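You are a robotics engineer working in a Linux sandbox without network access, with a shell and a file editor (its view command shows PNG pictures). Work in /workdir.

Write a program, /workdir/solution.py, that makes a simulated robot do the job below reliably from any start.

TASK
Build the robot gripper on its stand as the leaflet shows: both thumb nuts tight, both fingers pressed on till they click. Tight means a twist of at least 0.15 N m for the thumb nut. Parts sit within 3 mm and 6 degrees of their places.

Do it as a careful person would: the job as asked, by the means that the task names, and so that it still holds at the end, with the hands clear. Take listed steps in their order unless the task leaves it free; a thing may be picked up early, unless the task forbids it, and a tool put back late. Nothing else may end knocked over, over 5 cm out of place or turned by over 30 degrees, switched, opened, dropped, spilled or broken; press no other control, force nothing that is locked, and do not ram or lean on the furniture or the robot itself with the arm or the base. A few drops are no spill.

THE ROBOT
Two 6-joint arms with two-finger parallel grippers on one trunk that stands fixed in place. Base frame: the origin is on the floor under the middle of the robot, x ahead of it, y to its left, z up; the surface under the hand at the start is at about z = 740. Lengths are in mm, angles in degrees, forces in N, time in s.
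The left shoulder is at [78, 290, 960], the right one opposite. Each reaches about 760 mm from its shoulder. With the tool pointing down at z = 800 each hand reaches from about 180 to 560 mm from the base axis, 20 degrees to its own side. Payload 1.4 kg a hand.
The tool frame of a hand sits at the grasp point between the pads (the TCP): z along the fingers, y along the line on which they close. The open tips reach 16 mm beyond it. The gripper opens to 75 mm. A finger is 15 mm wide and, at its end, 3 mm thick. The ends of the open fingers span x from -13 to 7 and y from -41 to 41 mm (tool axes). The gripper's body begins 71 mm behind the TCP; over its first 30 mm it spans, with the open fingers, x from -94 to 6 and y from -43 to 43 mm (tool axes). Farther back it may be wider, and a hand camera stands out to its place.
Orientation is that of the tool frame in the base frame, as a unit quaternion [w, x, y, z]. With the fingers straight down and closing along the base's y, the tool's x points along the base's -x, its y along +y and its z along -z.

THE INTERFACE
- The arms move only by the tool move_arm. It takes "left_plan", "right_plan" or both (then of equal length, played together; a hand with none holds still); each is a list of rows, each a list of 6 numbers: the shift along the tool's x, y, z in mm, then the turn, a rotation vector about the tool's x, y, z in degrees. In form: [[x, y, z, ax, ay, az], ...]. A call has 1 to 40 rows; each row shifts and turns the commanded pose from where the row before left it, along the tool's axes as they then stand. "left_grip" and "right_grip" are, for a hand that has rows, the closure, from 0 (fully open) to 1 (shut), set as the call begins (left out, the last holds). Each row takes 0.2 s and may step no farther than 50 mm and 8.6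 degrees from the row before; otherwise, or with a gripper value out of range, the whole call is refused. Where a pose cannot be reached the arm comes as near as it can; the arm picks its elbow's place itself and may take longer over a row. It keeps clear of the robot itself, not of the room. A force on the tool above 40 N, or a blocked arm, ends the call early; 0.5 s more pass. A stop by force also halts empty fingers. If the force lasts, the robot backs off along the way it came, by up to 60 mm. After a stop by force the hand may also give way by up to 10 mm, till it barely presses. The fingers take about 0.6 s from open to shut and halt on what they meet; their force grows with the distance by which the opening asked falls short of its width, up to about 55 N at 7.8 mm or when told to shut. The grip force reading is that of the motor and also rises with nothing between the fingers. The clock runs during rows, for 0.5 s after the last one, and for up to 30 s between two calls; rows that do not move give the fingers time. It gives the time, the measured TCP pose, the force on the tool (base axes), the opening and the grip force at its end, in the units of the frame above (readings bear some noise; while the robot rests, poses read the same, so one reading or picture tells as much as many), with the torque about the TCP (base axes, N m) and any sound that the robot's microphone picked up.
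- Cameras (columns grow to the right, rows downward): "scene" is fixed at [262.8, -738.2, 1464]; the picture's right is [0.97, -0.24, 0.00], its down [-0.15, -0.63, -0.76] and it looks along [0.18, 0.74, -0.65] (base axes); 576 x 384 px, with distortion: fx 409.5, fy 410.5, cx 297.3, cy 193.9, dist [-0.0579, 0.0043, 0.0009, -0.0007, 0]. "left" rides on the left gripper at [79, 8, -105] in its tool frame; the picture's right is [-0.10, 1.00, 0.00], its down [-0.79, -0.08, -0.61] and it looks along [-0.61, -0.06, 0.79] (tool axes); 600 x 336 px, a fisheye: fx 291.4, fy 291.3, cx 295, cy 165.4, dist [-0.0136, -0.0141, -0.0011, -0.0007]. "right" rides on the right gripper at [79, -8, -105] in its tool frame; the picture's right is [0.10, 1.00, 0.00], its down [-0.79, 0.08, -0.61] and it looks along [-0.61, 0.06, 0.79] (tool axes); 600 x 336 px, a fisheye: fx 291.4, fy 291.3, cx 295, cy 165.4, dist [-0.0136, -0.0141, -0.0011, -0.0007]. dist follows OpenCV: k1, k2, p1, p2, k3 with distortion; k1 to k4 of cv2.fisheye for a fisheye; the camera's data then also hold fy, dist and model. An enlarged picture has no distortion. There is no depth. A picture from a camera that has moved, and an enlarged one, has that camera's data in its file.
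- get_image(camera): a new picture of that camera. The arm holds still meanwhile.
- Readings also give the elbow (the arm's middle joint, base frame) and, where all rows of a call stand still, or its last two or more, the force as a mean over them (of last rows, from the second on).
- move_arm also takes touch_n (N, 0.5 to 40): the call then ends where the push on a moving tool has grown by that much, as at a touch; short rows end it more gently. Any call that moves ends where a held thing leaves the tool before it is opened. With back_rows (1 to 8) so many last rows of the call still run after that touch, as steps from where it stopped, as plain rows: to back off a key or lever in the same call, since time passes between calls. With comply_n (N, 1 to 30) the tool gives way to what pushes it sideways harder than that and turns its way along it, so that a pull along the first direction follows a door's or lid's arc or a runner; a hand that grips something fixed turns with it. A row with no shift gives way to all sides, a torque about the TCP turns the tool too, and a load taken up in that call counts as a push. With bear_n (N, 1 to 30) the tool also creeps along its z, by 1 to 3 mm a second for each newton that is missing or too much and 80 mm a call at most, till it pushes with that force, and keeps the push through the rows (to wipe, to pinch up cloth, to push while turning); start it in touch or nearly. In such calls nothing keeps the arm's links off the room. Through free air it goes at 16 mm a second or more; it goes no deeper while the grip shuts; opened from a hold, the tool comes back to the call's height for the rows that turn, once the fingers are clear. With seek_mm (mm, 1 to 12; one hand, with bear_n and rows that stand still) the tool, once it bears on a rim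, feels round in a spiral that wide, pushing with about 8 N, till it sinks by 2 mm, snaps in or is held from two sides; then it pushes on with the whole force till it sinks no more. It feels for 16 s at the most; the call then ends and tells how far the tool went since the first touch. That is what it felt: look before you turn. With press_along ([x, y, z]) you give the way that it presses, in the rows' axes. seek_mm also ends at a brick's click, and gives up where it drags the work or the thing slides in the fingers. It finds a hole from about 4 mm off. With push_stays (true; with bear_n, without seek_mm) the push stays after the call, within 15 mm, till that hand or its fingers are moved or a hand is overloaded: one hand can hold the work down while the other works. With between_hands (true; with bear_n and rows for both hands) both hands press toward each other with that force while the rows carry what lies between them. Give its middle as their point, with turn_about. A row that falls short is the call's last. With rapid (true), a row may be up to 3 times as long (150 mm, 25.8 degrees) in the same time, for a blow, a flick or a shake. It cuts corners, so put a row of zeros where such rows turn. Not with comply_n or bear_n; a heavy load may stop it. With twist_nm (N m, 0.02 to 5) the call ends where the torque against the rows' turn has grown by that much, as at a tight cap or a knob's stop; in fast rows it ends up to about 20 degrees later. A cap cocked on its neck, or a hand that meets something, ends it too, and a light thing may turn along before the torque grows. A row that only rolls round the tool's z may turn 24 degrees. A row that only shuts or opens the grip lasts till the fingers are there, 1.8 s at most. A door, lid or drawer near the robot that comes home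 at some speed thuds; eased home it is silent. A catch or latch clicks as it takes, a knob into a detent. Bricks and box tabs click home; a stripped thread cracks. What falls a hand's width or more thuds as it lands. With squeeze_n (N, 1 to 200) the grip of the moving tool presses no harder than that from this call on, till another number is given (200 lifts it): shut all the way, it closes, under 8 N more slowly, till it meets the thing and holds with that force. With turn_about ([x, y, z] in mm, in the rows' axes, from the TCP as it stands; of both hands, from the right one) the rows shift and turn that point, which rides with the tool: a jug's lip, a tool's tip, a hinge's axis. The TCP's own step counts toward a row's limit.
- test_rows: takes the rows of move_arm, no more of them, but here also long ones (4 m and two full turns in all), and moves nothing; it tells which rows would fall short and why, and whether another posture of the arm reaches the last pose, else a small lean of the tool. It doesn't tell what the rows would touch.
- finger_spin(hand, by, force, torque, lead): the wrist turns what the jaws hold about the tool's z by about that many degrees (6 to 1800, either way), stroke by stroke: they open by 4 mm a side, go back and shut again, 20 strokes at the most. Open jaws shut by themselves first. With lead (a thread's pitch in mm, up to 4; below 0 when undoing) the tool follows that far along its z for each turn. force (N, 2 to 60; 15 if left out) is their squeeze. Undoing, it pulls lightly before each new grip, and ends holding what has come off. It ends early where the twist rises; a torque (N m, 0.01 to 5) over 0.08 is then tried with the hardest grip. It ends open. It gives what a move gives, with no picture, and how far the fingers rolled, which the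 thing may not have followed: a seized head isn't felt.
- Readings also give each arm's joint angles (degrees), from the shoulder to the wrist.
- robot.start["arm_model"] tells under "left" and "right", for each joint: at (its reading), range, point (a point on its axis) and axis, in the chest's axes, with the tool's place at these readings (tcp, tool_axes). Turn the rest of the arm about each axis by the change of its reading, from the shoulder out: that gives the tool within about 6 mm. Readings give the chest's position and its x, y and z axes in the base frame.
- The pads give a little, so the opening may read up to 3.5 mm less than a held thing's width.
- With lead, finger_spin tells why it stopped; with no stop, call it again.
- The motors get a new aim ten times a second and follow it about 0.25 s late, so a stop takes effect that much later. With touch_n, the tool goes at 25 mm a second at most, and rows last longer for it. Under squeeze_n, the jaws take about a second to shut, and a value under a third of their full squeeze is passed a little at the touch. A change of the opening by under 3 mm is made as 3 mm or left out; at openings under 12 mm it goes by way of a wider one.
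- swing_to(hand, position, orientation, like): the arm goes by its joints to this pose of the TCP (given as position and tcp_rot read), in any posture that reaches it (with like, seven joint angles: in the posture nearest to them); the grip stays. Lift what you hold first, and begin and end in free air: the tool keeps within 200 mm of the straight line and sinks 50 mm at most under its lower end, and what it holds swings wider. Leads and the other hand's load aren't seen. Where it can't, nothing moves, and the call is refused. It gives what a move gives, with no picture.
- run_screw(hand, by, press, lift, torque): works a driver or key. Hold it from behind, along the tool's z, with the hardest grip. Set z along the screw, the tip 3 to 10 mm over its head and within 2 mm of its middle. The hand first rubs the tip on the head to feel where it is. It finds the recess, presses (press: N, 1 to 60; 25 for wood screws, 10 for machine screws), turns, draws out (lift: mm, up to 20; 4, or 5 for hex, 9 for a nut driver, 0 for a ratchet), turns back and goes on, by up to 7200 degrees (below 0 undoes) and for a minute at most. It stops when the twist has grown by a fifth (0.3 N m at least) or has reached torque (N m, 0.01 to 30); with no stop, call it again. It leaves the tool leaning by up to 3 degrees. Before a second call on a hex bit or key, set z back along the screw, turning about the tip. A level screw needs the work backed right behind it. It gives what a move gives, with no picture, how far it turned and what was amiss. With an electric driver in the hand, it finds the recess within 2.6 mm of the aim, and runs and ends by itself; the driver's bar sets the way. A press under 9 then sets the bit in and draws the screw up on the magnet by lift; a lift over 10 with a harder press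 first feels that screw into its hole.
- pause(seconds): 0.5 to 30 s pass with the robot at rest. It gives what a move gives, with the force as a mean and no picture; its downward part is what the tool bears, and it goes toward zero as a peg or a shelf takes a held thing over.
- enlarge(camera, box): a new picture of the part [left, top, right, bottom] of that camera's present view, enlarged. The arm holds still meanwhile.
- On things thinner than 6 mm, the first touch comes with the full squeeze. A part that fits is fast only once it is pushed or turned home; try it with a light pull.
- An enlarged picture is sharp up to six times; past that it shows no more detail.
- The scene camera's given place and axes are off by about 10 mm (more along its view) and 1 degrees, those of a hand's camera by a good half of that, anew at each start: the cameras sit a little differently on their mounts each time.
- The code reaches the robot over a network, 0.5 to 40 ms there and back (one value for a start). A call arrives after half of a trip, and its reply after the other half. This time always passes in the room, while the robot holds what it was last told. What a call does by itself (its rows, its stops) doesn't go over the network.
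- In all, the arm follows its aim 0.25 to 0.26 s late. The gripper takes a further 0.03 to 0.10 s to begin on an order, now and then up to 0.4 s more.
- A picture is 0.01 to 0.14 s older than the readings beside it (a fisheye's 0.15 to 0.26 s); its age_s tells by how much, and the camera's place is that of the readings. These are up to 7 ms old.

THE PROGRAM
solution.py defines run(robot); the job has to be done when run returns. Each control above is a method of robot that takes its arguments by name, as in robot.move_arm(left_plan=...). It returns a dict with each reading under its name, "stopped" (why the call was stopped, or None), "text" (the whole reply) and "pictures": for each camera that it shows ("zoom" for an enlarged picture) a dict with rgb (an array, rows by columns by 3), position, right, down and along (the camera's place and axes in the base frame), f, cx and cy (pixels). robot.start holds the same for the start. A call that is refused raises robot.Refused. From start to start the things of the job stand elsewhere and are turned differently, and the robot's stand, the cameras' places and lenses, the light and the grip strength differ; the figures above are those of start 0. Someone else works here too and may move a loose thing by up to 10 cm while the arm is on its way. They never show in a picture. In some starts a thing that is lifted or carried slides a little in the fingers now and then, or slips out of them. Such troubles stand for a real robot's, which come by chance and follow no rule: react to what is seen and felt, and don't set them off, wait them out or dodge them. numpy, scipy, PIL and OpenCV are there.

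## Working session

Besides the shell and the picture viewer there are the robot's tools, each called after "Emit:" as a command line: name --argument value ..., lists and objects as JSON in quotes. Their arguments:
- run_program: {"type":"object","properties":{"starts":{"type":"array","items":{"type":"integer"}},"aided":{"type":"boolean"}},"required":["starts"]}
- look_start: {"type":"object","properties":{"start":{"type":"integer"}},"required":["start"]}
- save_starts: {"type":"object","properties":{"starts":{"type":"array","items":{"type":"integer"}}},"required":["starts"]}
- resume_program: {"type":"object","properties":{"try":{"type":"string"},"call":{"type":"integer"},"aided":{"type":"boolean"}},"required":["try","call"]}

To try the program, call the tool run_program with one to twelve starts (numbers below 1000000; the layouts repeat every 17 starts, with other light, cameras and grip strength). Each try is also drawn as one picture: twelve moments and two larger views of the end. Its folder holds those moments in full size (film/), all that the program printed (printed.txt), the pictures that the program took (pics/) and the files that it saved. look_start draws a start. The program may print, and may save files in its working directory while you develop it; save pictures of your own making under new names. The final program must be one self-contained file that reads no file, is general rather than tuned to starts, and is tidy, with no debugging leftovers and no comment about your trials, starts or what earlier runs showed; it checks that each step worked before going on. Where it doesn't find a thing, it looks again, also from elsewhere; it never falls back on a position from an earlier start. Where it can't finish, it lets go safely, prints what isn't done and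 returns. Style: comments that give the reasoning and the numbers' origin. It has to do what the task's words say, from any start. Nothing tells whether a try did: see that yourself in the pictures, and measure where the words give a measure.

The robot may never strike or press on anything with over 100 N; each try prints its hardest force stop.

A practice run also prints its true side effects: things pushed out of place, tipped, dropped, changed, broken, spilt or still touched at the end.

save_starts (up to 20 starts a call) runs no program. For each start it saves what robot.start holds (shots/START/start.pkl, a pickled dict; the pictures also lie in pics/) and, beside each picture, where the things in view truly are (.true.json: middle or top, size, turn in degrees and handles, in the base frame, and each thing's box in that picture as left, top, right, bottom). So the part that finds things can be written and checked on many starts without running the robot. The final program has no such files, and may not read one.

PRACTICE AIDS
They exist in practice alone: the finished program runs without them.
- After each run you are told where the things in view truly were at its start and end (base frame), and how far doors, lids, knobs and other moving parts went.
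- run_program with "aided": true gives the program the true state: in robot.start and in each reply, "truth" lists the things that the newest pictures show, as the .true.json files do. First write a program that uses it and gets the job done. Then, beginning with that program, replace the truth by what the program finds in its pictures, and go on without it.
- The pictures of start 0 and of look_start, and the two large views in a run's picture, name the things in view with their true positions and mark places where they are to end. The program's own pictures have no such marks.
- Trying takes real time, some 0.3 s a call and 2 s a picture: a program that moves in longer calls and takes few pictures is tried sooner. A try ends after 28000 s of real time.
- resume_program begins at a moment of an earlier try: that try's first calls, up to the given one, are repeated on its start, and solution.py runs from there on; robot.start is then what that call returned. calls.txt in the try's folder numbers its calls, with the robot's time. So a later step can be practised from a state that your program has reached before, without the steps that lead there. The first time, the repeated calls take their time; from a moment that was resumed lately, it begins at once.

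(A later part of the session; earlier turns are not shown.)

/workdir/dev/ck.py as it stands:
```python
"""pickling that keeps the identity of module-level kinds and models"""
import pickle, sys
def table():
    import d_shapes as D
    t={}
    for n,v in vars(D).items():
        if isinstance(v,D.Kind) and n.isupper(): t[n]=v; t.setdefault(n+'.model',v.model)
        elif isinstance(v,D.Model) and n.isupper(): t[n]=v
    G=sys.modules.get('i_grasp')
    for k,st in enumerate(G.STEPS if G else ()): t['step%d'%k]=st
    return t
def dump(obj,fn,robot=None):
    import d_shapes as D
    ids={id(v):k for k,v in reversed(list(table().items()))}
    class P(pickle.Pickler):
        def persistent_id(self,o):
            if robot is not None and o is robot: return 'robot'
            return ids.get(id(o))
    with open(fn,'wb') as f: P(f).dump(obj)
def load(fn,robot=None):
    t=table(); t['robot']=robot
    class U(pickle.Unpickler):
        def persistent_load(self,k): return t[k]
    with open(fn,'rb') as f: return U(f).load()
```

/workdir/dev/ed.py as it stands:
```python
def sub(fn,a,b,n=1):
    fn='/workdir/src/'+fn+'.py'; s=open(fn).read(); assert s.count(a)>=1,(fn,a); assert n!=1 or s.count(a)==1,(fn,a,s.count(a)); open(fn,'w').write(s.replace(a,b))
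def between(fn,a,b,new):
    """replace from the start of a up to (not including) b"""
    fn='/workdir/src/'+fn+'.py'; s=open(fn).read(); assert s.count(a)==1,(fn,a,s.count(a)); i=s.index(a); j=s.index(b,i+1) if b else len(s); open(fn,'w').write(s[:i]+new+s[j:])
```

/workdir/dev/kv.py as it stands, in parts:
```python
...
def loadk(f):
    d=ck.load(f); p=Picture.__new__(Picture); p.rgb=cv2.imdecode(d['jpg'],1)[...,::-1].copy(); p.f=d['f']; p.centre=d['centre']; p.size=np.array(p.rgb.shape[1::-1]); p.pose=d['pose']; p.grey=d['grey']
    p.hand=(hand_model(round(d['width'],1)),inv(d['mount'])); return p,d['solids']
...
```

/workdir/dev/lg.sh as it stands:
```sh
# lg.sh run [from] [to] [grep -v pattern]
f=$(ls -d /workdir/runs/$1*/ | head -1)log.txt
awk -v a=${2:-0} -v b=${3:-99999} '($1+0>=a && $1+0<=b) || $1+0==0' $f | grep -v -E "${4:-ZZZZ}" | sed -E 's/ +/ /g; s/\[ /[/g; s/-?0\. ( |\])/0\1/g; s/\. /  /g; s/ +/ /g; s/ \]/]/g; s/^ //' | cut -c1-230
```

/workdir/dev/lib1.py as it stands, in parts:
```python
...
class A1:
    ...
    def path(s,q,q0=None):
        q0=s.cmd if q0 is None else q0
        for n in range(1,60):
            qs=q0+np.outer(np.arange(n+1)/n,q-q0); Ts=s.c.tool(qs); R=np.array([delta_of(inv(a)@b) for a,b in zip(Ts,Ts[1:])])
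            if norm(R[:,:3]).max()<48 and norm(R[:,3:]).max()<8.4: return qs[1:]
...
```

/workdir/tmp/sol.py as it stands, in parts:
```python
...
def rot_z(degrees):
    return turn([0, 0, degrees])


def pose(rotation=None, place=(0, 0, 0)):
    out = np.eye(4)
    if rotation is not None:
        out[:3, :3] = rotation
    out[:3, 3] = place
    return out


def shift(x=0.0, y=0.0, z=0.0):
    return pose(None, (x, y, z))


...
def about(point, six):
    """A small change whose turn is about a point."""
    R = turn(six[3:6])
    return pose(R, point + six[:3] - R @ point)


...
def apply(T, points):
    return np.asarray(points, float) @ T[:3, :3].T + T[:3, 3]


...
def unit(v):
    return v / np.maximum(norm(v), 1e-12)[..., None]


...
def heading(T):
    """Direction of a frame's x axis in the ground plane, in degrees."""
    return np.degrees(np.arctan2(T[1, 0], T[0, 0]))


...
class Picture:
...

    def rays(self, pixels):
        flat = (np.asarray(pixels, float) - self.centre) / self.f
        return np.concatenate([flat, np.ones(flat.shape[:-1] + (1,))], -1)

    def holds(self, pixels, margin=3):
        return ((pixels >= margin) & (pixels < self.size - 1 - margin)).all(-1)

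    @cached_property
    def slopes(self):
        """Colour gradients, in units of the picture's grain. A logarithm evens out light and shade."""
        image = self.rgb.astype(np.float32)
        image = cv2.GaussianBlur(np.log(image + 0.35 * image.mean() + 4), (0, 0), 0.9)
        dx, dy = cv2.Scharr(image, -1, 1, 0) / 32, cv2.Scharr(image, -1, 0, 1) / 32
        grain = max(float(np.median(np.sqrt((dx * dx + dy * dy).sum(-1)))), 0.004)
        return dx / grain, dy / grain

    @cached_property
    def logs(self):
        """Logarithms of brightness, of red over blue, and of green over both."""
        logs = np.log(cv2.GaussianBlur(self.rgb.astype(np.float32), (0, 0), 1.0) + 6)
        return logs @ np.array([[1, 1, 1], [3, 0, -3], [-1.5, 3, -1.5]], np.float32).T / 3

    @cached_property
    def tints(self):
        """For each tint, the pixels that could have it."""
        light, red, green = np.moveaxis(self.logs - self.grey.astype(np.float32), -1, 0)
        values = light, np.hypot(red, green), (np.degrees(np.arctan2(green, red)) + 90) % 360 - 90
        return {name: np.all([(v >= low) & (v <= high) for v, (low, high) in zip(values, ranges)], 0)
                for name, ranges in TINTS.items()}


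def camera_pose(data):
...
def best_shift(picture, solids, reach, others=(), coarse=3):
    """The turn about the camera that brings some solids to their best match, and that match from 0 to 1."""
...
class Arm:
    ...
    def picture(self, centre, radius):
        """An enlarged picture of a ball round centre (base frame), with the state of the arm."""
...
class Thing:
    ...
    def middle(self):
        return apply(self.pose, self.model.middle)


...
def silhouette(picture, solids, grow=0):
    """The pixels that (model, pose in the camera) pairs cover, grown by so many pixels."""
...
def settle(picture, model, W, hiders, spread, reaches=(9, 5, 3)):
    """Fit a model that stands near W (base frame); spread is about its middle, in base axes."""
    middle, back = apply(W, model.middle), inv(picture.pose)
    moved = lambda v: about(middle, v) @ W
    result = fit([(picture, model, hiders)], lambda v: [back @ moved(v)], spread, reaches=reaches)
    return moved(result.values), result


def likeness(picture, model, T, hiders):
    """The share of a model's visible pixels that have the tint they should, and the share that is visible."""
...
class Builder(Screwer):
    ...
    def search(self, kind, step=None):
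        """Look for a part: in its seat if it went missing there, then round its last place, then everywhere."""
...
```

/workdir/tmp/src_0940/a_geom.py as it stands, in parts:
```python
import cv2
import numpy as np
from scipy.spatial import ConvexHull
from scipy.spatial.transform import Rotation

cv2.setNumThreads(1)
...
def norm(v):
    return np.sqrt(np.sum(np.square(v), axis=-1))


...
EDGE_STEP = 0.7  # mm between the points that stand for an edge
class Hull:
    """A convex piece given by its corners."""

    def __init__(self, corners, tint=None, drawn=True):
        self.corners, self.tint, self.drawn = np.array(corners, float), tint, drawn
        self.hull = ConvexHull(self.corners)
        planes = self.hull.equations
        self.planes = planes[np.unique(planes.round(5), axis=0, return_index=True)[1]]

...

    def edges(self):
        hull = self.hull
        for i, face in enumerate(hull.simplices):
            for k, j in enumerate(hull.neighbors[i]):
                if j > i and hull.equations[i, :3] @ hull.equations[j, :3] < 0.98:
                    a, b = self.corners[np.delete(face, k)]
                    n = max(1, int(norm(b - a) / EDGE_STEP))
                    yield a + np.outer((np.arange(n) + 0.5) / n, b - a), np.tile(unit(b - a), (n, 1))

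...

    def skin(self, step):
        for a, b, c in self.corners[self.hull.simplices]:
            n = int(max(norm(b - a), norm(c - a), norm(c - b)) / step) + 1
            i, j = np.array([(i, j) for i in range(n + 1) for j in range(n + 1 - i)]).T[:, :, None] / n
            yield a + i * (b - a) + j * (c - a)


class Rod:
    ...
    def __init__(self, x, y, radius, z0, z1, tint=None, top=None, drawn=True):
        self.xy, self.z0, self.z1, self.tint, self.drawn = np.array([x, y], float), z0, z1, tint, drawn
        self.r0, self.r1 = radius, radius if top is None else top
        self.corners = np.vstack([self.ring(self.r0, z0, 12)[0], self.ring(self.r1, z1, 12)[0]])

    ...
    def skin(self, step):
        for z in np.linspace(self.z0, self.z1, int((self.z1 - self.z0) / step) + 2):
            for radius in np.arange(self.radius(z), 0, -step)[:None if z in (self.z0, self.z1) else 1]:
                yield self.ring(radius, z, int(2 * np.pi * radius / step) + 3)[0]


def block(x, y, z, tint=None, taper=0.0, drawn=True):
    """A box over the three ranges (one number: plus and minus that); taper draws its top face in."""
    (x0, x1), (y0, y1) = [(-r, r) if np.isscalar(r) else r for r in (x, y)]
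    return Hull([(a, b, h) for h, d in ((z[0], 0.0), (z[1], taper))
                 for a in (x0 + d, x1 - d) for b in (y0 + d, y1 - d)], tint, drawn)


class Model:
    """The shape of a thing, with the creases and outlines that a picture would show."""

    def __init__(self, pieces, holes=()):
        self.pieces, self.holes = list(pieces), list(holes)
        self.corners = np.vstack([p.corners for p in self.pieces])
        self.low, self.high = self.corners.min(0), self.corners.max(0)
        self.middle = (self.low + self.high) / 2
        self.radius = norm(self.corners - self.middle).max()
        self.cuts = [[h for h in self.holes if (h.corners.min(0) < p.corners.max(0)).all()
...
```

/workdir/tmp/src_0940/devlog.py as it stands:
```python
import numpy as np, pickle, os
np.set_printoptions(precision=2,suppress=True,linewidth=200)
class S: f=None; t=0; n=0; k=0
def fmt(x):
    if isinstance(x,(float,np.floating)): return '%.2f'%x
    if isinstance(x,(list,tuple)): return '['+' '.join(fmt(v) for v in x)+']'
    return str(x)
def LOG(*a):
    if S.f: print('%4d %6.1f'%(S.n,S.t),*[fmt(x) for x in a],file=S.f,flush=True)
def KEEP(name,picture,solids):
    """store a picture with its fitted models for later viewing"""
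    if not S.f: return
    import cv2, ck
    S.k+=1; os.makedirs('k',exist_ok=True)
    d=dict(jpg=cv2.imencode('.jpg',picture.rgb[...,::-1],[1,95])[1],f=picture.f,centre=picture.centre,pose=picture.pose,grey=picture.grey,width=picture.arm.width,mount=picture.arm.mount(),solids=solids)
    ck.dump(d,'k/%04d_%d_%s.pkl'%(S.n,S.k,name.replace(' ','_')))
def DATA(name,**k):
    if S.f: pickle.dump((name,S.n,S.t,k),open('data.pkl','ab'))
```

```bash
cd /workdir; grep -h -E "HALT|TEXT|STOP" runs/042_*/log.txt | cut -c1-220 | awk '{$1="";$2=""; print}' | sed -E 's/[0-9.]+/N/g' | sort | uniq -c | sort -rn | head -30; grep -n -B8 -A6 "slipped" runs/042_start110/log.txt | cut -c1-200; grep -h " in hand" runs/042_*/log.txt | awk '{print}' | sed -E 's/ +/ /g' | awk '{ if ($5<0.45) print }' | cut -c1-120
```

```text
      8   TEXT [stopped in row N (right hand): the torque grew by the amount asked; the commanded pose is now the measured one]
      8   STOP move_arm stopped in row N (right hand): the torque grew by the amount asked; the commanded pose is now the measured one
      6   TEXT [heard: snap]
      4   TEXT [stopped in row N (left hand): the torque grew by the amount asked; the commanded pose is now the measured one]
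      4   STOP move_arm stopped in row N (left hand): the torque grew by the amount asked; the commanded pose is now the measured one
      3   HALT the finger pad is not where it was
      2   HALT the rack doesn't sit right
      1   TEXT [stopped in row N (left hand): the held thing left the tool; the commanded pose is now the measured one]
      1   STOP move_arm stopped in row N (left hand): the held thing left the tool; the commanded pose is now the measured one
      1   HALT the thumb nut is not where it was
      1   HALT the shell is not where it was
      1   HALT the rack slipped from the jaws
      1   HALT the rack is not where it was
      1   HALT out of the left arm's reach
514- 351  469.9 SEATED rack [ 0.22  0.45  0.12  0.14 -0.22  0.01] 0.58
515- 351  469.9 checkpoint 7 cpu 78.99
516- 351  469.9 plan rack@[203, 375, 756]/0.62 13.65 [[l [203. 375.] 16 20 3.52] [l [340. 190.] 16 20 0.73] [l [340. 190.] 8 30 0.44] [l seat 8 30 0.46]]
517- 354  475.6  hover 0.68 [ 0.39 -1.42  1.94  0.15  0.24  0.16]
518- 356  477.6  at grip 0.55 [ 1.22 -0.4   1.03  0.33  0.78 -0.01]
519- 357  480.5  shut 15.30 16.00 32.00
520- 358  482.4 STOP move_arm stopped in row 6 (left hand): the held thing left the tool; the commanded pose is now the measured one
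521- 358  482.4 TEXT [stopped in row 6 (left hand): the held thing left the tool; the commanded pose is now the measured one]
522: 358  482.4 HALT the rack slipped from the jaws
523- 362  486.1 review []
524- 362  486.1   blob brass [230. 572.] []
525- 362  486.1   blob wood [219. 562.] []
526- 362  486.1   blob black [155. 317.] []
527- 362  486.1   blob black [218. 562.] []
528- 362  486.1   blob grey [164. 269.] []
 498 694.0 in hand 0.31 [-0.64 0.04 0.41 0.14 0.35 -0.02] 20.80
 502 702.8 in hand 0.30 [-0.4 0.15 0.51 0.42 0.89 -0.02] 20.80
 727 1062.7 in hand 0.41 [-0.63 0.53 0.11 -0.07 0.58 -0.19] 21.70
 787 1135.3 in hand 0.43 [ 0.69 -0.02 -0.05 0.22 2.97 0.02] 14.60
 853 1212.6 in hand 0.44 [-0.19 -0.01 0.29 -0.03 -0.07 0.03] 23.60
 92 161.0 in hand 0.44 [ 0.02 0.14 -0.39 -0.42 -0.17 -0. ] 29.20
 299 395.8 in hand 0.41 [ 0. -0.05 -0.03 0.02 -0.03 -0.03] 56.00
 369 466.6 in hand 0.36 [-7.87 0.24 -3.54 -1.39 45.76 -1.75] 7.50
 371 473.8 in hand 0.36 [ 0.36 0.12 0.69 -0.79 0.69 0.41] 7.50
 387 492.2 in hand 0.37 [-0.43 0.24 0.93 -3.32 1.75 0.88] 7.50
 391 502.7 in hand 0.34 [-0.48 0.01 0.71 -0.07 -0.04 -0.15] 7.50
 432 543.4 in hand 0.32 [ -8.66 0.26 1.64 -2.16 -35.44 1.09] 7.50
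 434 551.2 in hand 0.39 [ 7.36 0.13 8.01 0.13 -41.48 0.54] 7.50
 618 765.7 in hand 0.33 [ 0.27 0.04 -0.13 -0.32 -0.16 -0.06] 21.00
 622 779.4 in hand 0.23 [ 0. -0.01 -0.01 -0.05 -0.03 -0. ] 21.00
 730 947.5 in hand 0.28 [-0.58 0.01 -0.56 0.03 0.16 0.01] 20.80
 734 955.8 in hand 0.28 [ 0.12 0.01 -0.21 0.21 -0.13 0. ] 20.80
 952 1287.6 in hand 0.44 [-0.1 0.62 0.24 -1.57 0.1 -1.1 ] 21.50
 981 1318.9 in hand 0.40 [-0.82 -0.62 3.76 -0.02 31.63 -0.68] 21.50
 400 496.4 in hand 0.22 [-10.27 -0.09 -13.12 0.71 48.88 1.54] 55.60
 574 784.5 in hand 0.29 [-0.63 -0.13 0.58 0.14 -0.54 0.02] 20.70
 578 794.6 in hand 0.36 [ 0.19 -0.01 0.78 -0.57 1.72 -0. ] 20.70
 772 1082.9 in hand 0.44 [-0.01 0.05 0.14 0.17 -0.54 0.1 ] 21.60
 853 1181.1 in hand 0.44 [ 0.56 -0.52 1.78 1.3 -1.79 4.07] 13.20
```

```bash
cd /workdir; sh dev/lg.sh 042_start106 355 470 'nudge|blob|review|observe|guesses|resought|stroke|gate' | cut -c1-200; python dev/kv.py 042_start106 369 371 387 391 432 434 cols=3 size=420
```

```text
356 450.0 SEATED pinion [-0.2 0.89 0.25 0.3 0.52 0] 0.62
356 450.0 checkpoint 6 cpu 65.87
356 450.0 plan rack@[323, 51, 756]/0.65 1.10 [[r [323 51.] 8 10 0.05] [r seat 8 10 0.05]]
360 457.5 hover 0.29 [-2.1 -1.73 0.31 -0.66 0.01 -0.91]
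362 459.6 at grip 0.28 [2.34 -1.46 0.98 -0.14 0.4 -0.7]
364 460.9 at grip 0.30 [-2.31 0.19 -1.14 -0.11 -0.1 1.08]
366 462.2 at grip 0.31 [-1.47 -1.61 -0.91 0.08 0.18 1.6]
367 464.9 shut 7.50 8.00 45.40
369 466.6 in hand 0.36 [-7.87 0.24 -3.54 -1.39 45.76 -1.75] 7.50
369 466.6 plan rack@[326, 52, 756]/0.65 18.92 [[r [380 -340.] 8 56 10.82] [r [380 -340.] 8 10 0.05] [r seat 8 10 0.05]]
371 473.8 in hand 0.36 [0.36 0.12 0.69 -0.79 0.69 0.41] 7.50
375 479.6 plan rack@[380, -340, 756]/0.65 1.10 [[r [380 -340.] 8 10 0.05] [r seat 8 10 0.05]]
378 483.0 hover 0.33 [-9.83 -7.01 1.69 -0.14 0.22 -3.07]
380 485.1 at grip 0.26 [-9.57 -1.2 1.67 -0.23 0.17 -2.3]
382 486.4 at grip 0.46 [2.16 2.35 -0.29 1.09 1.39 1.35]
384 487.7 at grip 0.40 [0.27 -0.08 0.36 1.74 0.59 0.05]
385 490.4 shut 7.50 8.00 44.80
387 492.2 in hand 0.37 [-0.43 0.24 0.93 -3.32 1.75 0.88] 7.50
387 492.2 plan rack@[396, -356, 756]/0.65 0.08 [[r seat 8 13 0.08]]
388 495.6 watcher True 4166 200 359.33 0.00 -0.14
391 502.7 in hand 0.34 [-0.48 0.01 0.71 -0.07 -0.04 -0.15] 7.50
409 520.1 dip to 0.60 [-0.73 -0.92 0.22 -0.35 0.36 -0.06] [8.7 5.9 0.4]
410 521.0 dip to -2.00 [-0.63 -0.98 0.35 -0.23 0.09 -0.13] [7.4 5.5 0.8]
412 521.0 down [-1.07 -0.86 -0.6 -0.36 -0.01 -0.07]
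417 525.6 SEATED rack [-1.93 -1.27 -0.77 -0.19 3.76 0.08] 0.34
420 531.5 watcher True 4252 200 382.17 0.82 -0.07
422 531.5 SEATED rack [-1.87 -2.25 0.23 -0.71 4.32 0.11] 0.37
422 531.5 HALT the rack doesn't sit right
422 531.5 plan rack@[448, -31, 844]/0.65 2.00 [[r [446 -31.] 8 30 0.52] [r seat 8 30 0.48]]
425 535.5 hover 0.32 [0.14 0.71 0.16 0.51 -0.12 0.37]
427 537.6 at grip 0.18 [-0.08 -2.49 -0.17 -0.09 -0.11 -1]
429 538.9 at grip 0.21 [0.39 0.07 0 -1.77 -0.07 -2.08]
430 541.6 shut 7.50 8.00 44.70
432 543.4 in hand 0.32 [-8.66 0.26 1.64 -2.16 -35.44 1.09] 7.50
432 543.4 plan rack@[449, -33, 844]/0.65 8.94 [[r [380 -340.] 8 6 0.02] [r [380 -340.] 8 30 0.44] [r seat 8 30 0.48]]
434 551.2 in hand 0.39 [7.36 0.13 8.01 0.13 -41.48 0.54] 7.50
438 561.4 plan rack@[380, -340, 756]/0.65 1.92 [[r [380 -340.] 8 30 0.44] [r seat 8 30 0.48]]
441 566.1 hover 0.29 [11.87 -8.71 0.74 -0.03 -0.09 -0.53]
443 568.2 at grip 0.37 [-6.55 0.47 5.7 0.46 -0.17 0.54]
445 569.5 HALT the rack is not where it was
447 572.0 plan rack@[388, -292, 756]/0.77 3.68 [[r [388 -292.] 16 20 0.20] [r seat 16 20 2.98]]
450 577.3 hover 0.75 [0.73 1 0.55 0.29 0.35 0.24]
452 579.4 at grip 0.77 [-0.75 0.77 0.48 -0.2 0.02 -0.34]
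453 582.3 shut 15.00 16.00 35.70
455 584.0 in hand 0.80 [0.2 0.38 -0.2 -0.18 -0.16 -0.12] 15.00
455 584.0 plan rack@[390, -293, 756]/0.77 4.15 [[r seat 16 20 4.15]]
456 587.0 watcher True 4173 200 335.85 0.05 -0.01
459 592.5 in hand 0.74 [0.02 -0.01 0.03 0.03 0.04 0.02] 15.00
File "/workdir/dev/devrun.py", line 33, in run
c.bring(step.kind,step)
~~~~~~~^^^^^^^^^^^^^^^^
File "/workdir/src/l_main.py", line 88, in bring
if self.leg(thing, step):
~~~~~~~~^^^^^^^^^^^^^
File "/workdir/src/l_main.py", line 53, in leg
h, site = self.plan(thing, step)
~~~~~~~~~^^^^^^^^^^^^^
File "/workdir/src/i_grasp.py", line 195, in plan
raise Stuck("no grip brings the %s to its place" % thing.kind.name)
i_grasp.Stuck: no grip brings the finger pad to its place

6
```

View /workdir/tmp/m.png

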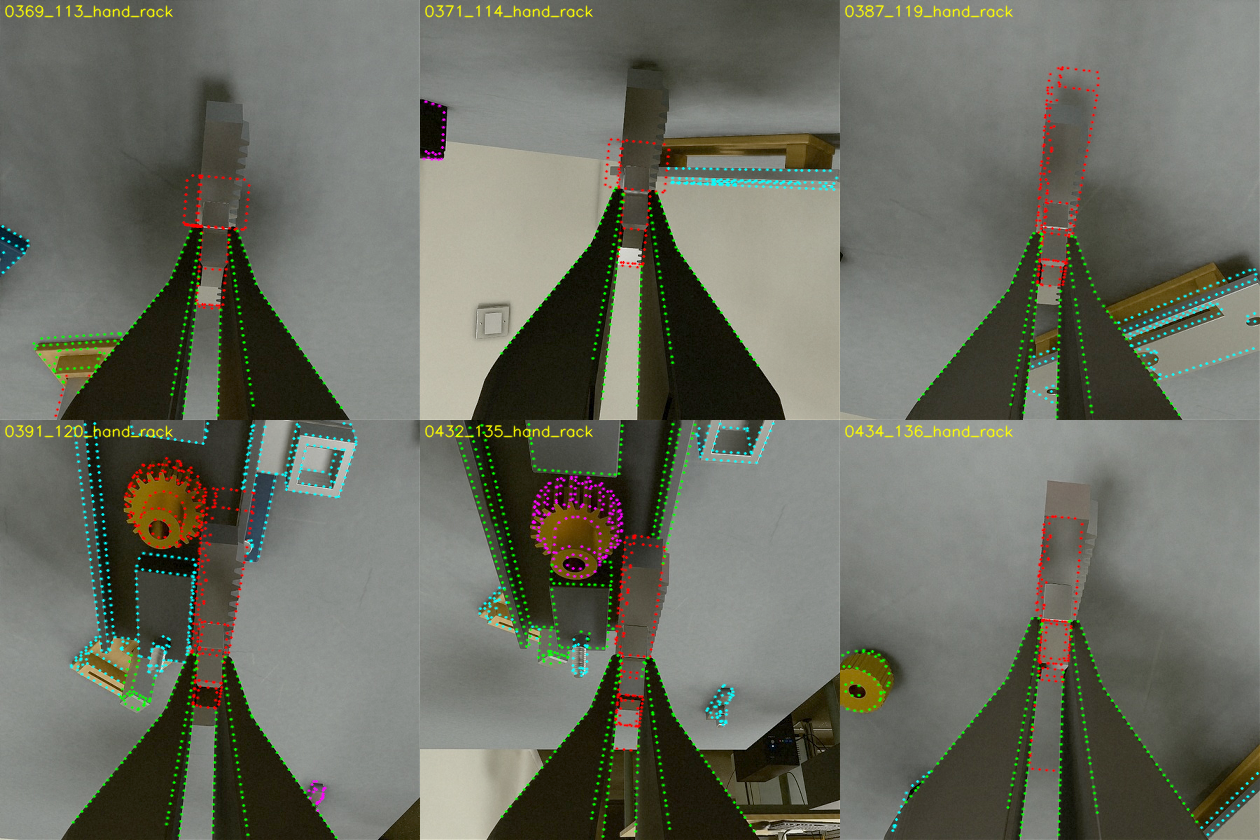

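```bash
cd /workdir; cp -r src tmp/src_1030; ls runs/0{38,39,40,41,42}*/k | grep -E "locate|hand" | sed -E 's/^[0-9]+_[0-9]+_//' | sort | uniq -c; cat > dev/rivtest.py <<'EOF'
from kv import *
from j_work import *
import time
def spill(picture, model, T, hiders, key):
    if key=='grey': return 0.0
    ring = silhouette(picture, [(model, T)], 14) & ~silhouette(picture, [(model, T)], 4) & ~silhouette(picture, hiders, 6)
    return float(picture.tints[key][ring].sum()/(ring.sum()+200))
def loc(p,model,W,hiders,reach,spread):
    back=inv(p.pose); middle=apply(back@W,model.middle)
    change,_=best_shift(p,[(model,back@W)],reach*p.f/middle[2],hiders,coarse=4)
    ray=unit(p.pose[:3,:3]@apply(change,middle)); miss=p.pose[:3,3]-apply(W,model.middle); w=np.asarray(spread[:3],float)**-2
    slid=miss-ray*(ray@(w*miss))/(ray@(w*ray))
    return settle(p,model,shift(*slid)@W,hiders,spread,(14,7,3))
def rivals(kind,W):
    out=[]
    for axis in ((X,Y,Z) if kind.period==360 else (X,Y)):
        F=W@about(kind.model.middle,np.r_[0,0,0,180*axis])
        for rest in kind.rests:
            if rest[2,:3]@F[2,:3]>0.97:
                L=pose(rot_z(heading(F@inv(rest))))@rest
                out.append(shift(*apply(W,kind.model.middle)-apply(L,kind.model.middle))@L); break
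    return out
if __name__=='__main__':
  for f in sorted(glob.glob('/workdir/runs/%s*/k/*locate*'%sys.argv[1])):
    n=int(os.path.basename(f)[:4]); lg=open(f.split('/k/')[0]+'/log.txt').read()
    import re
    if not re.search(r'\n *%d +[\d.]+ +hover'%n,lg): continue
    p,s=loadk(f); model,T=s[0]; hid=s[1:]; kind=next(k for k in KINDS if k.model is model)
    W=p.pose@T; row=[]
    for G in [W]+rivals(kind,W)[:3 if kind.period==360 else 1]:
        V,r=loc(p,model,G,hid,10,[4,4,2,.7,.7,5]); T2=inv(p.pose)@V
        lk=likeness(p,model,T2,hid)[0]; sp=spill(p,model,T2,hid,kind.key)
        row.append((r.counts[0]*(r.share-.2)*lk*(1-sp),r.counts[0],r.share,lk,sp))
    if len(row)>1: print(f.split('/')[3][9:],n,kind.name[:10].ljust(10),'%.2f'%(max(x[0] for x in row[1:])/max(row[0][0],1e-3)),' | '.join('%3.0f %d %.2f %.2f %.2f'%x for x in row[:1]+[max(row[1:])]))
EOF
cd dev; time python rivtest.py 042 | sort -k3,4 -s
```

```text
     28 hand_camera.pkl
     10 hand_capacitor.pkl
      7 hand_cover.pkl
     10 hand_deck.pkl
      8 hand_driver_board.pkl
     42 hand_finger.pkl
     41 hand_finger_pad.pkl
      6 hand_mast.pkl
      8 hand_motor.pkl
      8 hand_pinion.pkl
     28 hand_rack.pkl
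      8 hand_shell.pkl
     12 hand_thumb_nut.pkl
     31 locate_camera.pkl
     16 locate_capacitor.pkl
     15 locate_cover.pkl
     10 locate_deck.pkl
     10 locate_driver_board.pkl
     50 locate_finger.pkl
     61 locate_finger_pad.pkl
      8 locate_mast.pkl
     11 locate_motor.pkl
     10 locate_pinion.pkl
     42 locate_rack.pkl
     11 locate_shell.pkl
     19 locate_thumb_nut.pkl
103 844 camera     0.35 205 574 0.74 0.89 0.26 |  71 369 0.50 0.88 0.26
110 884 camera     0.35 226 620 0.79 0.88 0.29 |  80 388 0.53 0.89 0.30
106 161 capacitor  0.40 113 186 0.87 0.91 0.00 |  45 127 0.91 0.49 0.00
110 135 capacitor  0.51  84 180 0.77 0.83 0.00 |  43 123 0.87 0.52 0.00
103 106 capacitor  0.52 117 202 0.79 0.98 0.00 |  60 143 0.82 0.68 0.00
107 118 capacitor  0.53 149 213 0.91 0.98 0.00 |  78 153 0.90 0.73 0.00
106 142 capacitor  0.90  80 163 0.70 0.99 0.00 |  72 116 0.89 0.90 0.00
103 366 cover      0.54 311 476 0.87 0.97 0.00 | 167 470 0.61 0.86 0.00
106 570 cover      0.56 297 435 0.92 0.95 0.00 | 167 434 0.64 0.87 0.00
110 424 cover      0.57 212 382 0.77 0.97 0.00 | 121 381 0.55 0.90 0.00
107 391 cover      0.71 196 300 0.86 0.99 0.00 | 139 297 0.69 0.96 0.00
110 252 deck       0.20 471 842 0.83 0.88 0.00 |  94 331 0.52 0.88 0.00
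106 289 deck       0.23 280 646 0.70 0.87 0.00 |  66 338 0.42 0.87 0.00
107 241 deck       0.28 483 776 0.86 0.95 0.00 | 138 332 0.64 0.95 0.00
103 214 deck       0.29 433 749 0.79 0.99 0.00 | 126 256 0.70 0.99 0.00
103 228 deck       0.29 348 693 0.74 0.93 0.00 | 101 337 0.52 0.92 0.00
110 669 finger     0.13 251 397 0.85 0.97 0.01 |  33 395 0.37 0.64 0.20
110 723 finger     0.15 251 371 0.88 1.00 0.00 |  38 332 0.46 0.61 0.28
103 616 finger     0.17 227 361 0.84 1.00 0.02 |  39 384 0.43 0.54 0.17
103 631 finger     0.17 207 351 0.80 1.00 0.02 |  34 374 0.37 0.67 0.20
106 843 finger     0.17 195 343 0.81 1.00 0.07 |  32 375 0.38 0.62 0.21
103 576 finger     0.19 188 339 0.77 1.00 0.03 |  36 371 0.39 0.64 0.22
106 815 finger     0.19 158 366 0.79 1.00 0.27 |  31 330 0.39 0.66 0.26
106 886 finger     0.20 239 352 0.89 1.00 0.02 |  47 349 0.47 0.61 0.18
103 648 finger     0.23 176 318 0.75 1.00 0.00 |  41 331 0.47 0.62 0.25
110 686 finger     0.24 241 379 0.86 0.99 0.04 |  57 382 0.57 0.55 0.27
106 829 finger     0.27 212 328 0.90 0.93 0.00 |  57 375 0.53 0.61 0.24
106 901 finger     0.36 238 386 0.84 1.00 0.04 |  86 374 0.49 0.86 0.08
103 685 finger pad 1.29  45 325 0.45 1.00 0.44 |  58 364 0.48 1.00 0.43
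103 699 finger pad 0.76  65 271 0.63 1.00 0.44 |  49 339 0.46 1.00 0.44
103 714 finger pad 0.74  80 286 0.60 0.98 0.29 |  60 404 0.47 0.98 0.45
103 722 finger pad 0.75  76 272 0.66 1.00 0.39 |  57 356 0.46 1.00 0.38
103 778 finger pad 1.08  50 234 0.55 1.00 0.38 |  54 260 0.53 1.00 0.38
106 939 finger pad 0.69  71 258 0.67 0.99 0.41 |  49 340 0.44 0.99 0.41
106 989 finger pad 0.79  69 268 0.66 0.98 0.42 |  55 333 0.49 0.98 0.42
106 998 finger pad 0.86  95 237 0.71 1.00 0.21 |  82 286 0.64 0.90 0.27
106 1049 finger pad 0.88  60 337 0.57 1.00 0.52 |  53 376 0.49 1.00 0.52
106 1065 finger pad 1.55  34 269 0.51 0.95 0.58 |  52 385 0.52 0.99 0.57
106 1073 finger pad 0.78  99 312 0.71 1.00 0.38 |  78 247 0.71 1.00 0.38
110 761 finger pad 0.76  99 272 0.69 1.00 0.26 |  75 341 0.50 1.00 0.27
110 795 finger pad 0.43  92 248 0.66 1.00 0.20 |  40 312 0.37 1.00 0.23
110 809 finger pad 0.98  65 245 0.57 1.00 0.28 |  63 329 0.43 0.98 0.13
106 324 pinion     0.57 271 566 0.71 0.93 0.00 | 154 526 0.58 0.90 0.14
107 274 pinion     0.71 260 487 0.76 0.96 0.00 | 183 389 0.70 0.95 0.00
110 284 pinion     0.71 261 495 0.74 0.98 0.00 | 186 411 0.66 0.98 0.01
103 263 pinion     0.76 203 484 0.64 0.96 0.00 | 154 391 0.62 0.94 0.00
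106 450 rack       -0.10 213 386 0.75 1.00 0.00 | -21 689 0.17 1.00 0.00
103 292 rack       0.11 227 528 0.63 1.00 0.00 |  26 443 0.26 1.00 0.00
103 334 rack       0.13 436 734 0.79 1.00 0.00 |  55 388 0.34 1.00 0.00
107 353 rack       0.15 239 474 0.70 1.00 0.00 |  35 451 0.28 1.00 0.00
110 367 rack       0.15 249 464 0.74 1.00 0.00 |  37 570 0.27 0.99 0.00
110 354 rack       0.18 232 483 0.68 1.00 0.00 |  43 465 0.29 1.00 0.00
106 533 rack       0.22 146 305 0.68 1.00 0.00 |  32 324 0.30 1.00 0.00
107 338 rack       0.23 196 419 0.67 1.00 0.00 |  46 442 0.30 1.00 0.00
110 313 rack       0.23 344 629 0.75 0.99 0.00 |  81 460 0.38 0.97 0.00
107 306 rack       0.24 223 445 0.70 1.00 0.00 |  53 415 0.33 1.00 0.00
106 490 rack       0.29 143 411 0.60 0.87 0.00 |  42 606 0.37 0.40 0.00
110 381 rack       0.44 254 440 0.78 1.00 0.00 | 111 612 0.38 1.00 0.00
106 441 rack       0.49  87 701 0.32 1.00 0.00 |  43 466 0.29 1.00 0.00
106 378 rack       0.91 118 551 0.41 1.00 0.00 | 107 427 0.45 1.00 0.00
106 360 rack       2.40 101 580 0.37 1.00 0.00 | 242 462 0.72 1.00 0.00
106 425 rack       3.17  53 364 0.36 0.92 0.00 | 169 344 0.73 0.93 0.00
103 403 thumb nut  -0.00  -0 165 0.06 0.00 0.00 |  -0 248 0.04 0.00 0.00
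103 408 thumb nut  -0.02  76 216 0.57 0.95 0.00 |  -1 274 0.19 0.89 0.15
103 493 thumb nut  -0.10  39 183 0.42 0.98 0.00 |  -4 281 0.18 0.99 0.08
106 611 thumb nut  -0.13  41 184 0.43 0.95 0.00 |  -6 278 0.18 0.97 0.03
106 721 thumb nut  -0.30  36 189 0.40 0.97 0.04 | -11 274 0.15 0.96 0.13
110 459 thumb nut  0.07  86 206 0.63 0.97 0.00 |   6 244 0.25 0.84 0.40
110 567 thumb nut  -0.16  44 184 0.44 0.99 0.00 |  -7 279 0.17 1.00 0.05
real	0m11.262s
user	0m11.360s
sys	0m0.196s
```

```bash
cd /workdir; cat dev/pz.py; python dev/pz.py start103:685 start103:699 start103:714 start103:778 start106:939 start106:989 start106:998 start106:1049 start106:1065 start106:1073 start110:761 start110:809
```

```text
"""crops of the first solid in kept pictures, brightened: pz.py run:n run:n ... [ov=1]"""
from kv import *
o=dict(a.split('=') for a in sys.argv[1:] if '=' in a); ims=[]; labs=[]
for a in sys.argv[1:]:
    if '=' in a: continue
    r,n=a.split(':'); f=glob.glob('/workdir/runs/*%s/k/????_%s_*'%(r,n))[-1]; p,s=loadk(f)
    size=int(o.get('size',420))
    if o.get('ov'): im=overlay(p,s[:1],crop=size,gamma=.45,others=s[1:])
    else:
        m=copy(s[0][0]); m.pieces=[]; im=overlay(p,[(m,s[0][1])],crop=size,gamma=float(o.get('g',.4)))
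    ims.append(im); labs.append(a+' '+os.path.basename(f)[:4])
mont(ims,int(o.get('cols',3)),labels=labs)Traceback (most recent call last):
  File "/workdir/dev/pz.py", line 6, in <module>
    r,n=a.split(':'); f=glob.glob('/workdir/runs/*%s/k/????_%s_*'%(r,n))[-1]; p,s=loadk(f)
                        ~~~~~~~~~~~~~~~~~~~~~~~~~~~~~~~~~~~~~~~~~~~~~~~~^^^^
IndexError: list index out of range
```

View /workdir/tmp/m.png

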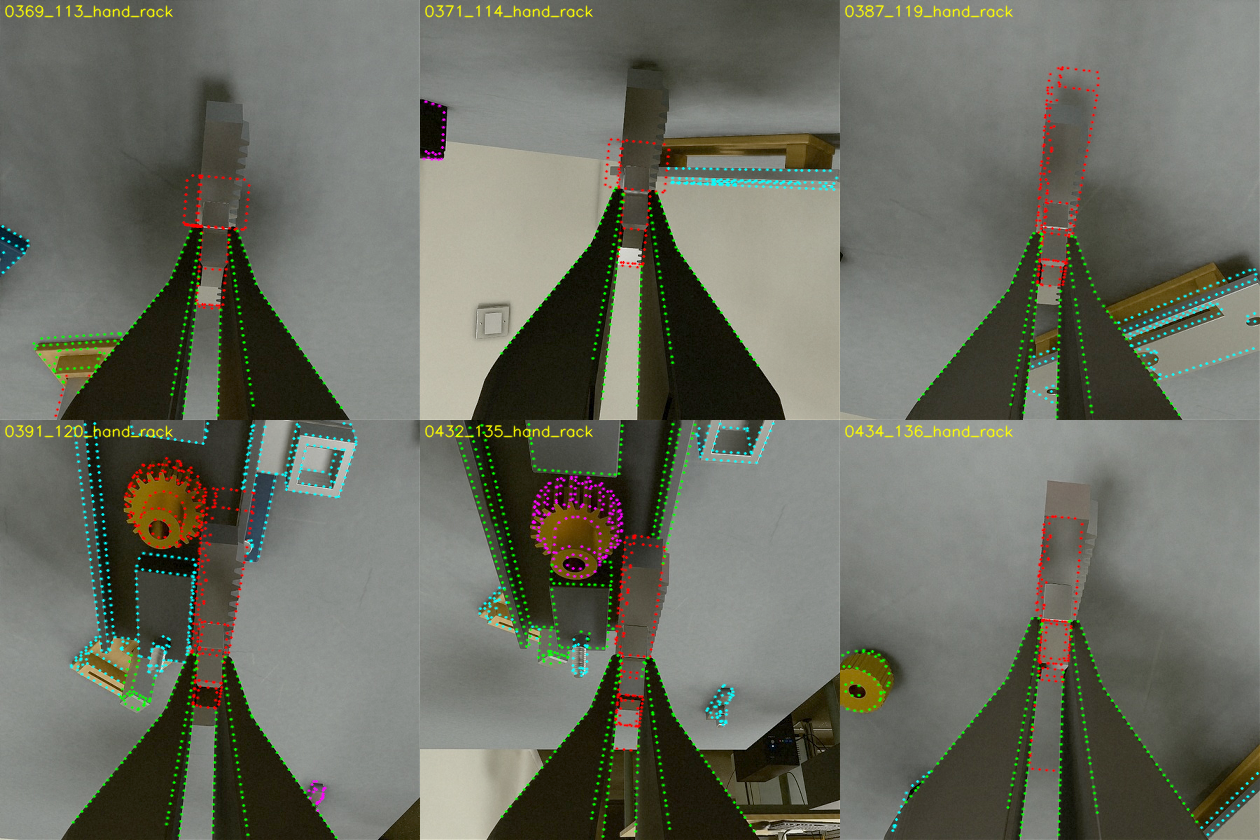

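```bash
cd /workdir; sed -i "s#f=glob.glob('/workdir/runs/\*%s/k/????_%s_\*'%(r,n))\[-1\]#n,j=(n.split('.')+['0'])[:2]; f=sorted(glob.glob(sorted(glob.glob('/workdir/runs/*%s'%r))[-1]+'/k/%04d_*'%int(n)))[int(j)]#" dev/pz.py; python dev/pz.py 103:685 103:699 103:714 103:778 106:939 106:989 106:998 106:1049 106:1065 106:1073 110:761 110:809 cols=4 size=330
```

```text
(no output)
```

View /workdir/tmp/m.png

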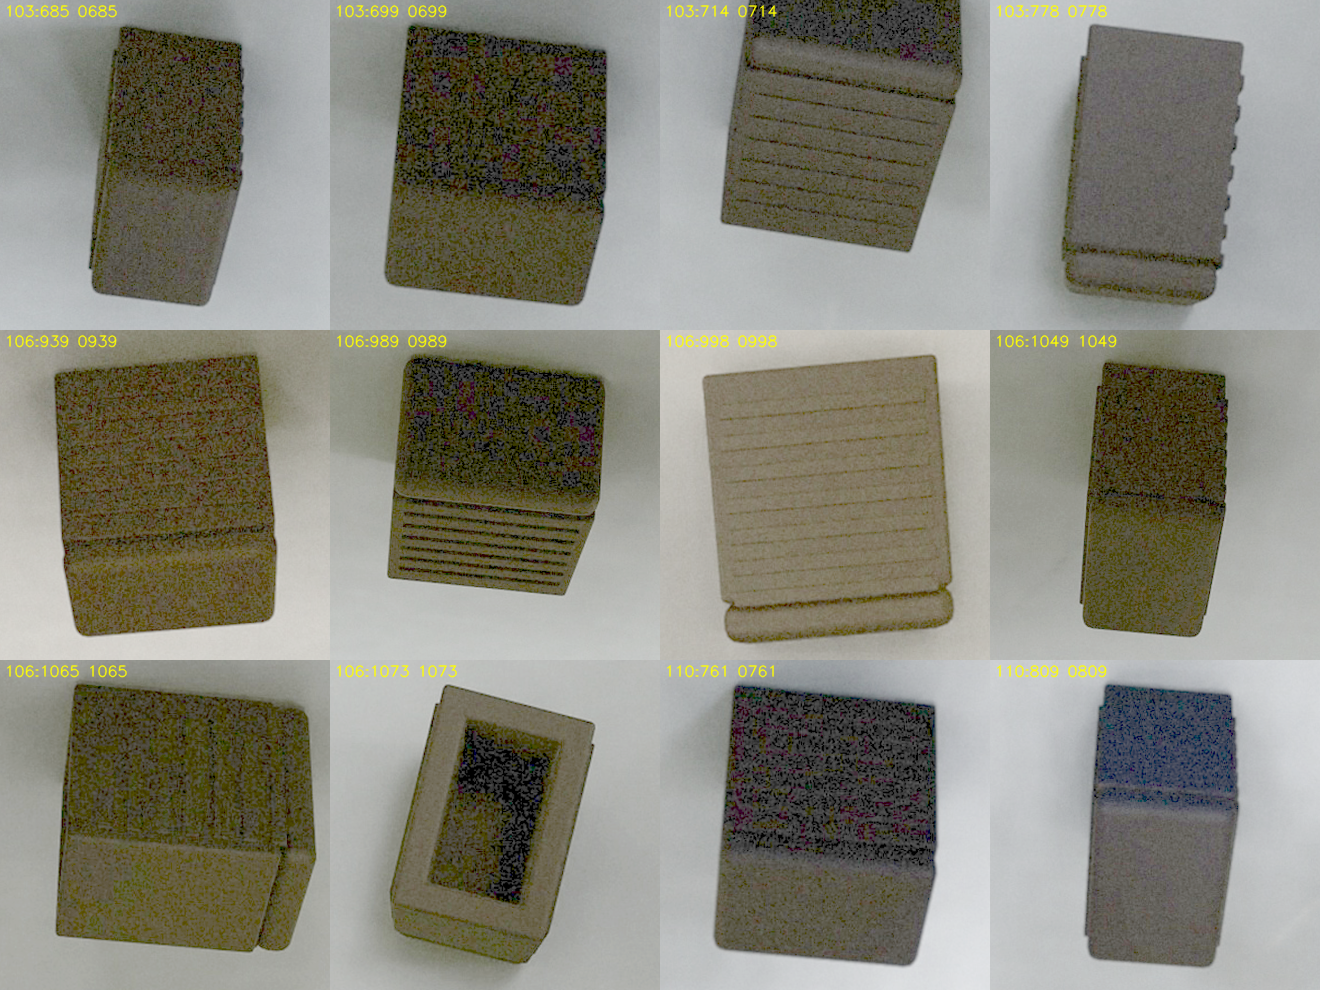

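```bash
cd /workdir/dev; python - <<'EOF'
from ed import *
between('a_geom','    def edges(self):\n        hull = self.hull','    def skin(self, step):\n        for a, b, c in self.corners','''    @cached_property
    def ridges(self):
        """Points along the edges, their directions, and the planes of the two faces that meet there."""
        hull, found = self.hull, []
        for i, face in enumerate(hull.simplices):
            for k, j in enumerate(hull.neighbors[i]):
                if j > i and hull.equations[i, :3] @ hull.equations[j, :3] < 0.98:
                    a, b = self.corners[np.delete(face, k)]
                    n = max(1, int(norm(b - a) / EDGE_STEP))
                    found += [(a + (s + 0.5) / n * (b - a), unit(b - a), hull.equations[[i, j]]) for s in range(n)]
        return [np.array(v) for v in zip(*found)]

    def edges(self):
        return [] if self.smooth else [self.ridges[:2]]

    def outline(self, eye):
        """A smooth piece shows an edge only where the line of sight grazes it."""
        if not self.smooth:
            return []
        points, along, planes = self.ridges
        grazed = (planes @ np.r_[eye, 1]).prod(1) < 0
        return [(points[grazed], along[grazed])]

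''')
sub('a_geom','''    def __init__(self, corners, tint=None, drawn=True):
        self.corners, self.tint, self.drawn = np.array(corners, float), tint, drawn''','''    def __init__(self, corners, tint=None, drawn=True, smooth=False):
        self.corners, self.tint, self.drawn, self.smooth = np.array(corners, float), tint, drawn, smooth''')
sub('a_geom','import numpy as np\n','import numpy as np\nfrom functools import cached_property\nfrom itertools import product\n')
sub('a_geom','''class Model:
''','''def pebble(x, y, z, radius, tint):
    """A block with rounded edges."""
    core = block(x - radius, y - radius, (z[0] + radius, z[1] - radius)).corners
    ways = unit(np.array([w for w in product((-1, 0, 1), repeat=3) if any(w)], float))
    outward = np.sign(core - core.mean(0))
    return Hull([c + radius * w for c, s in zip(core, outward) for w in ways if (w * s >= 0).all()], tint, smooth=True)


class Model:
''')
EOF
cat ed.py; grep -n "def skin" -B3 ../src/a_geom.py | head -20; python pz.py 103:844 103:846 110:884 110:886 103:849 110:889 cols=3 size=400
```

```text
def sub(fn,a,b,n=1):
    fn='/workdir/src/'+fn+'.py'; s=open(fn).read(); assert s.count(a)>=1,(fn,a); assert n!=1 or s.count(a)==1,(fn,a,s.count(a)); open(fn,'w').write(s.replace(a,b))
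def between(fn,a,b,new):
    """replace from the start of a up to (not including) b"""
    fn='/workdir/src/'+fn+'.py'; s=open(fn).read(); assert s.count(a)==1,(fn,a,s.count(a)); i=s.index(a); j=s.index(b,i+1) if b else len(s); open(fn,'w').write(s[:i]+new+s[j:])
146-        grazed = (planes @ np.r_[eye, 1]).prod(1) < 0
147-        return [(points[grazed], along[grazed])]
148-
149:    def skin(self, step):
--
199-        return [(np.c_[np.tile(self.xy + self.r0 * np.array([np.cos(a), np.sin(a)]), (n, 1)), z],
200-                 np.tile([0.0, 0.0, 1.0], (n, 1))) for a in angles]
201-
202:    def skin(self, step):
--
236-    def depth(self, points):
237-        return np.min([piece.depth(points) for piece in self.pieces], 0)
238-
239:    def skin(self):
```

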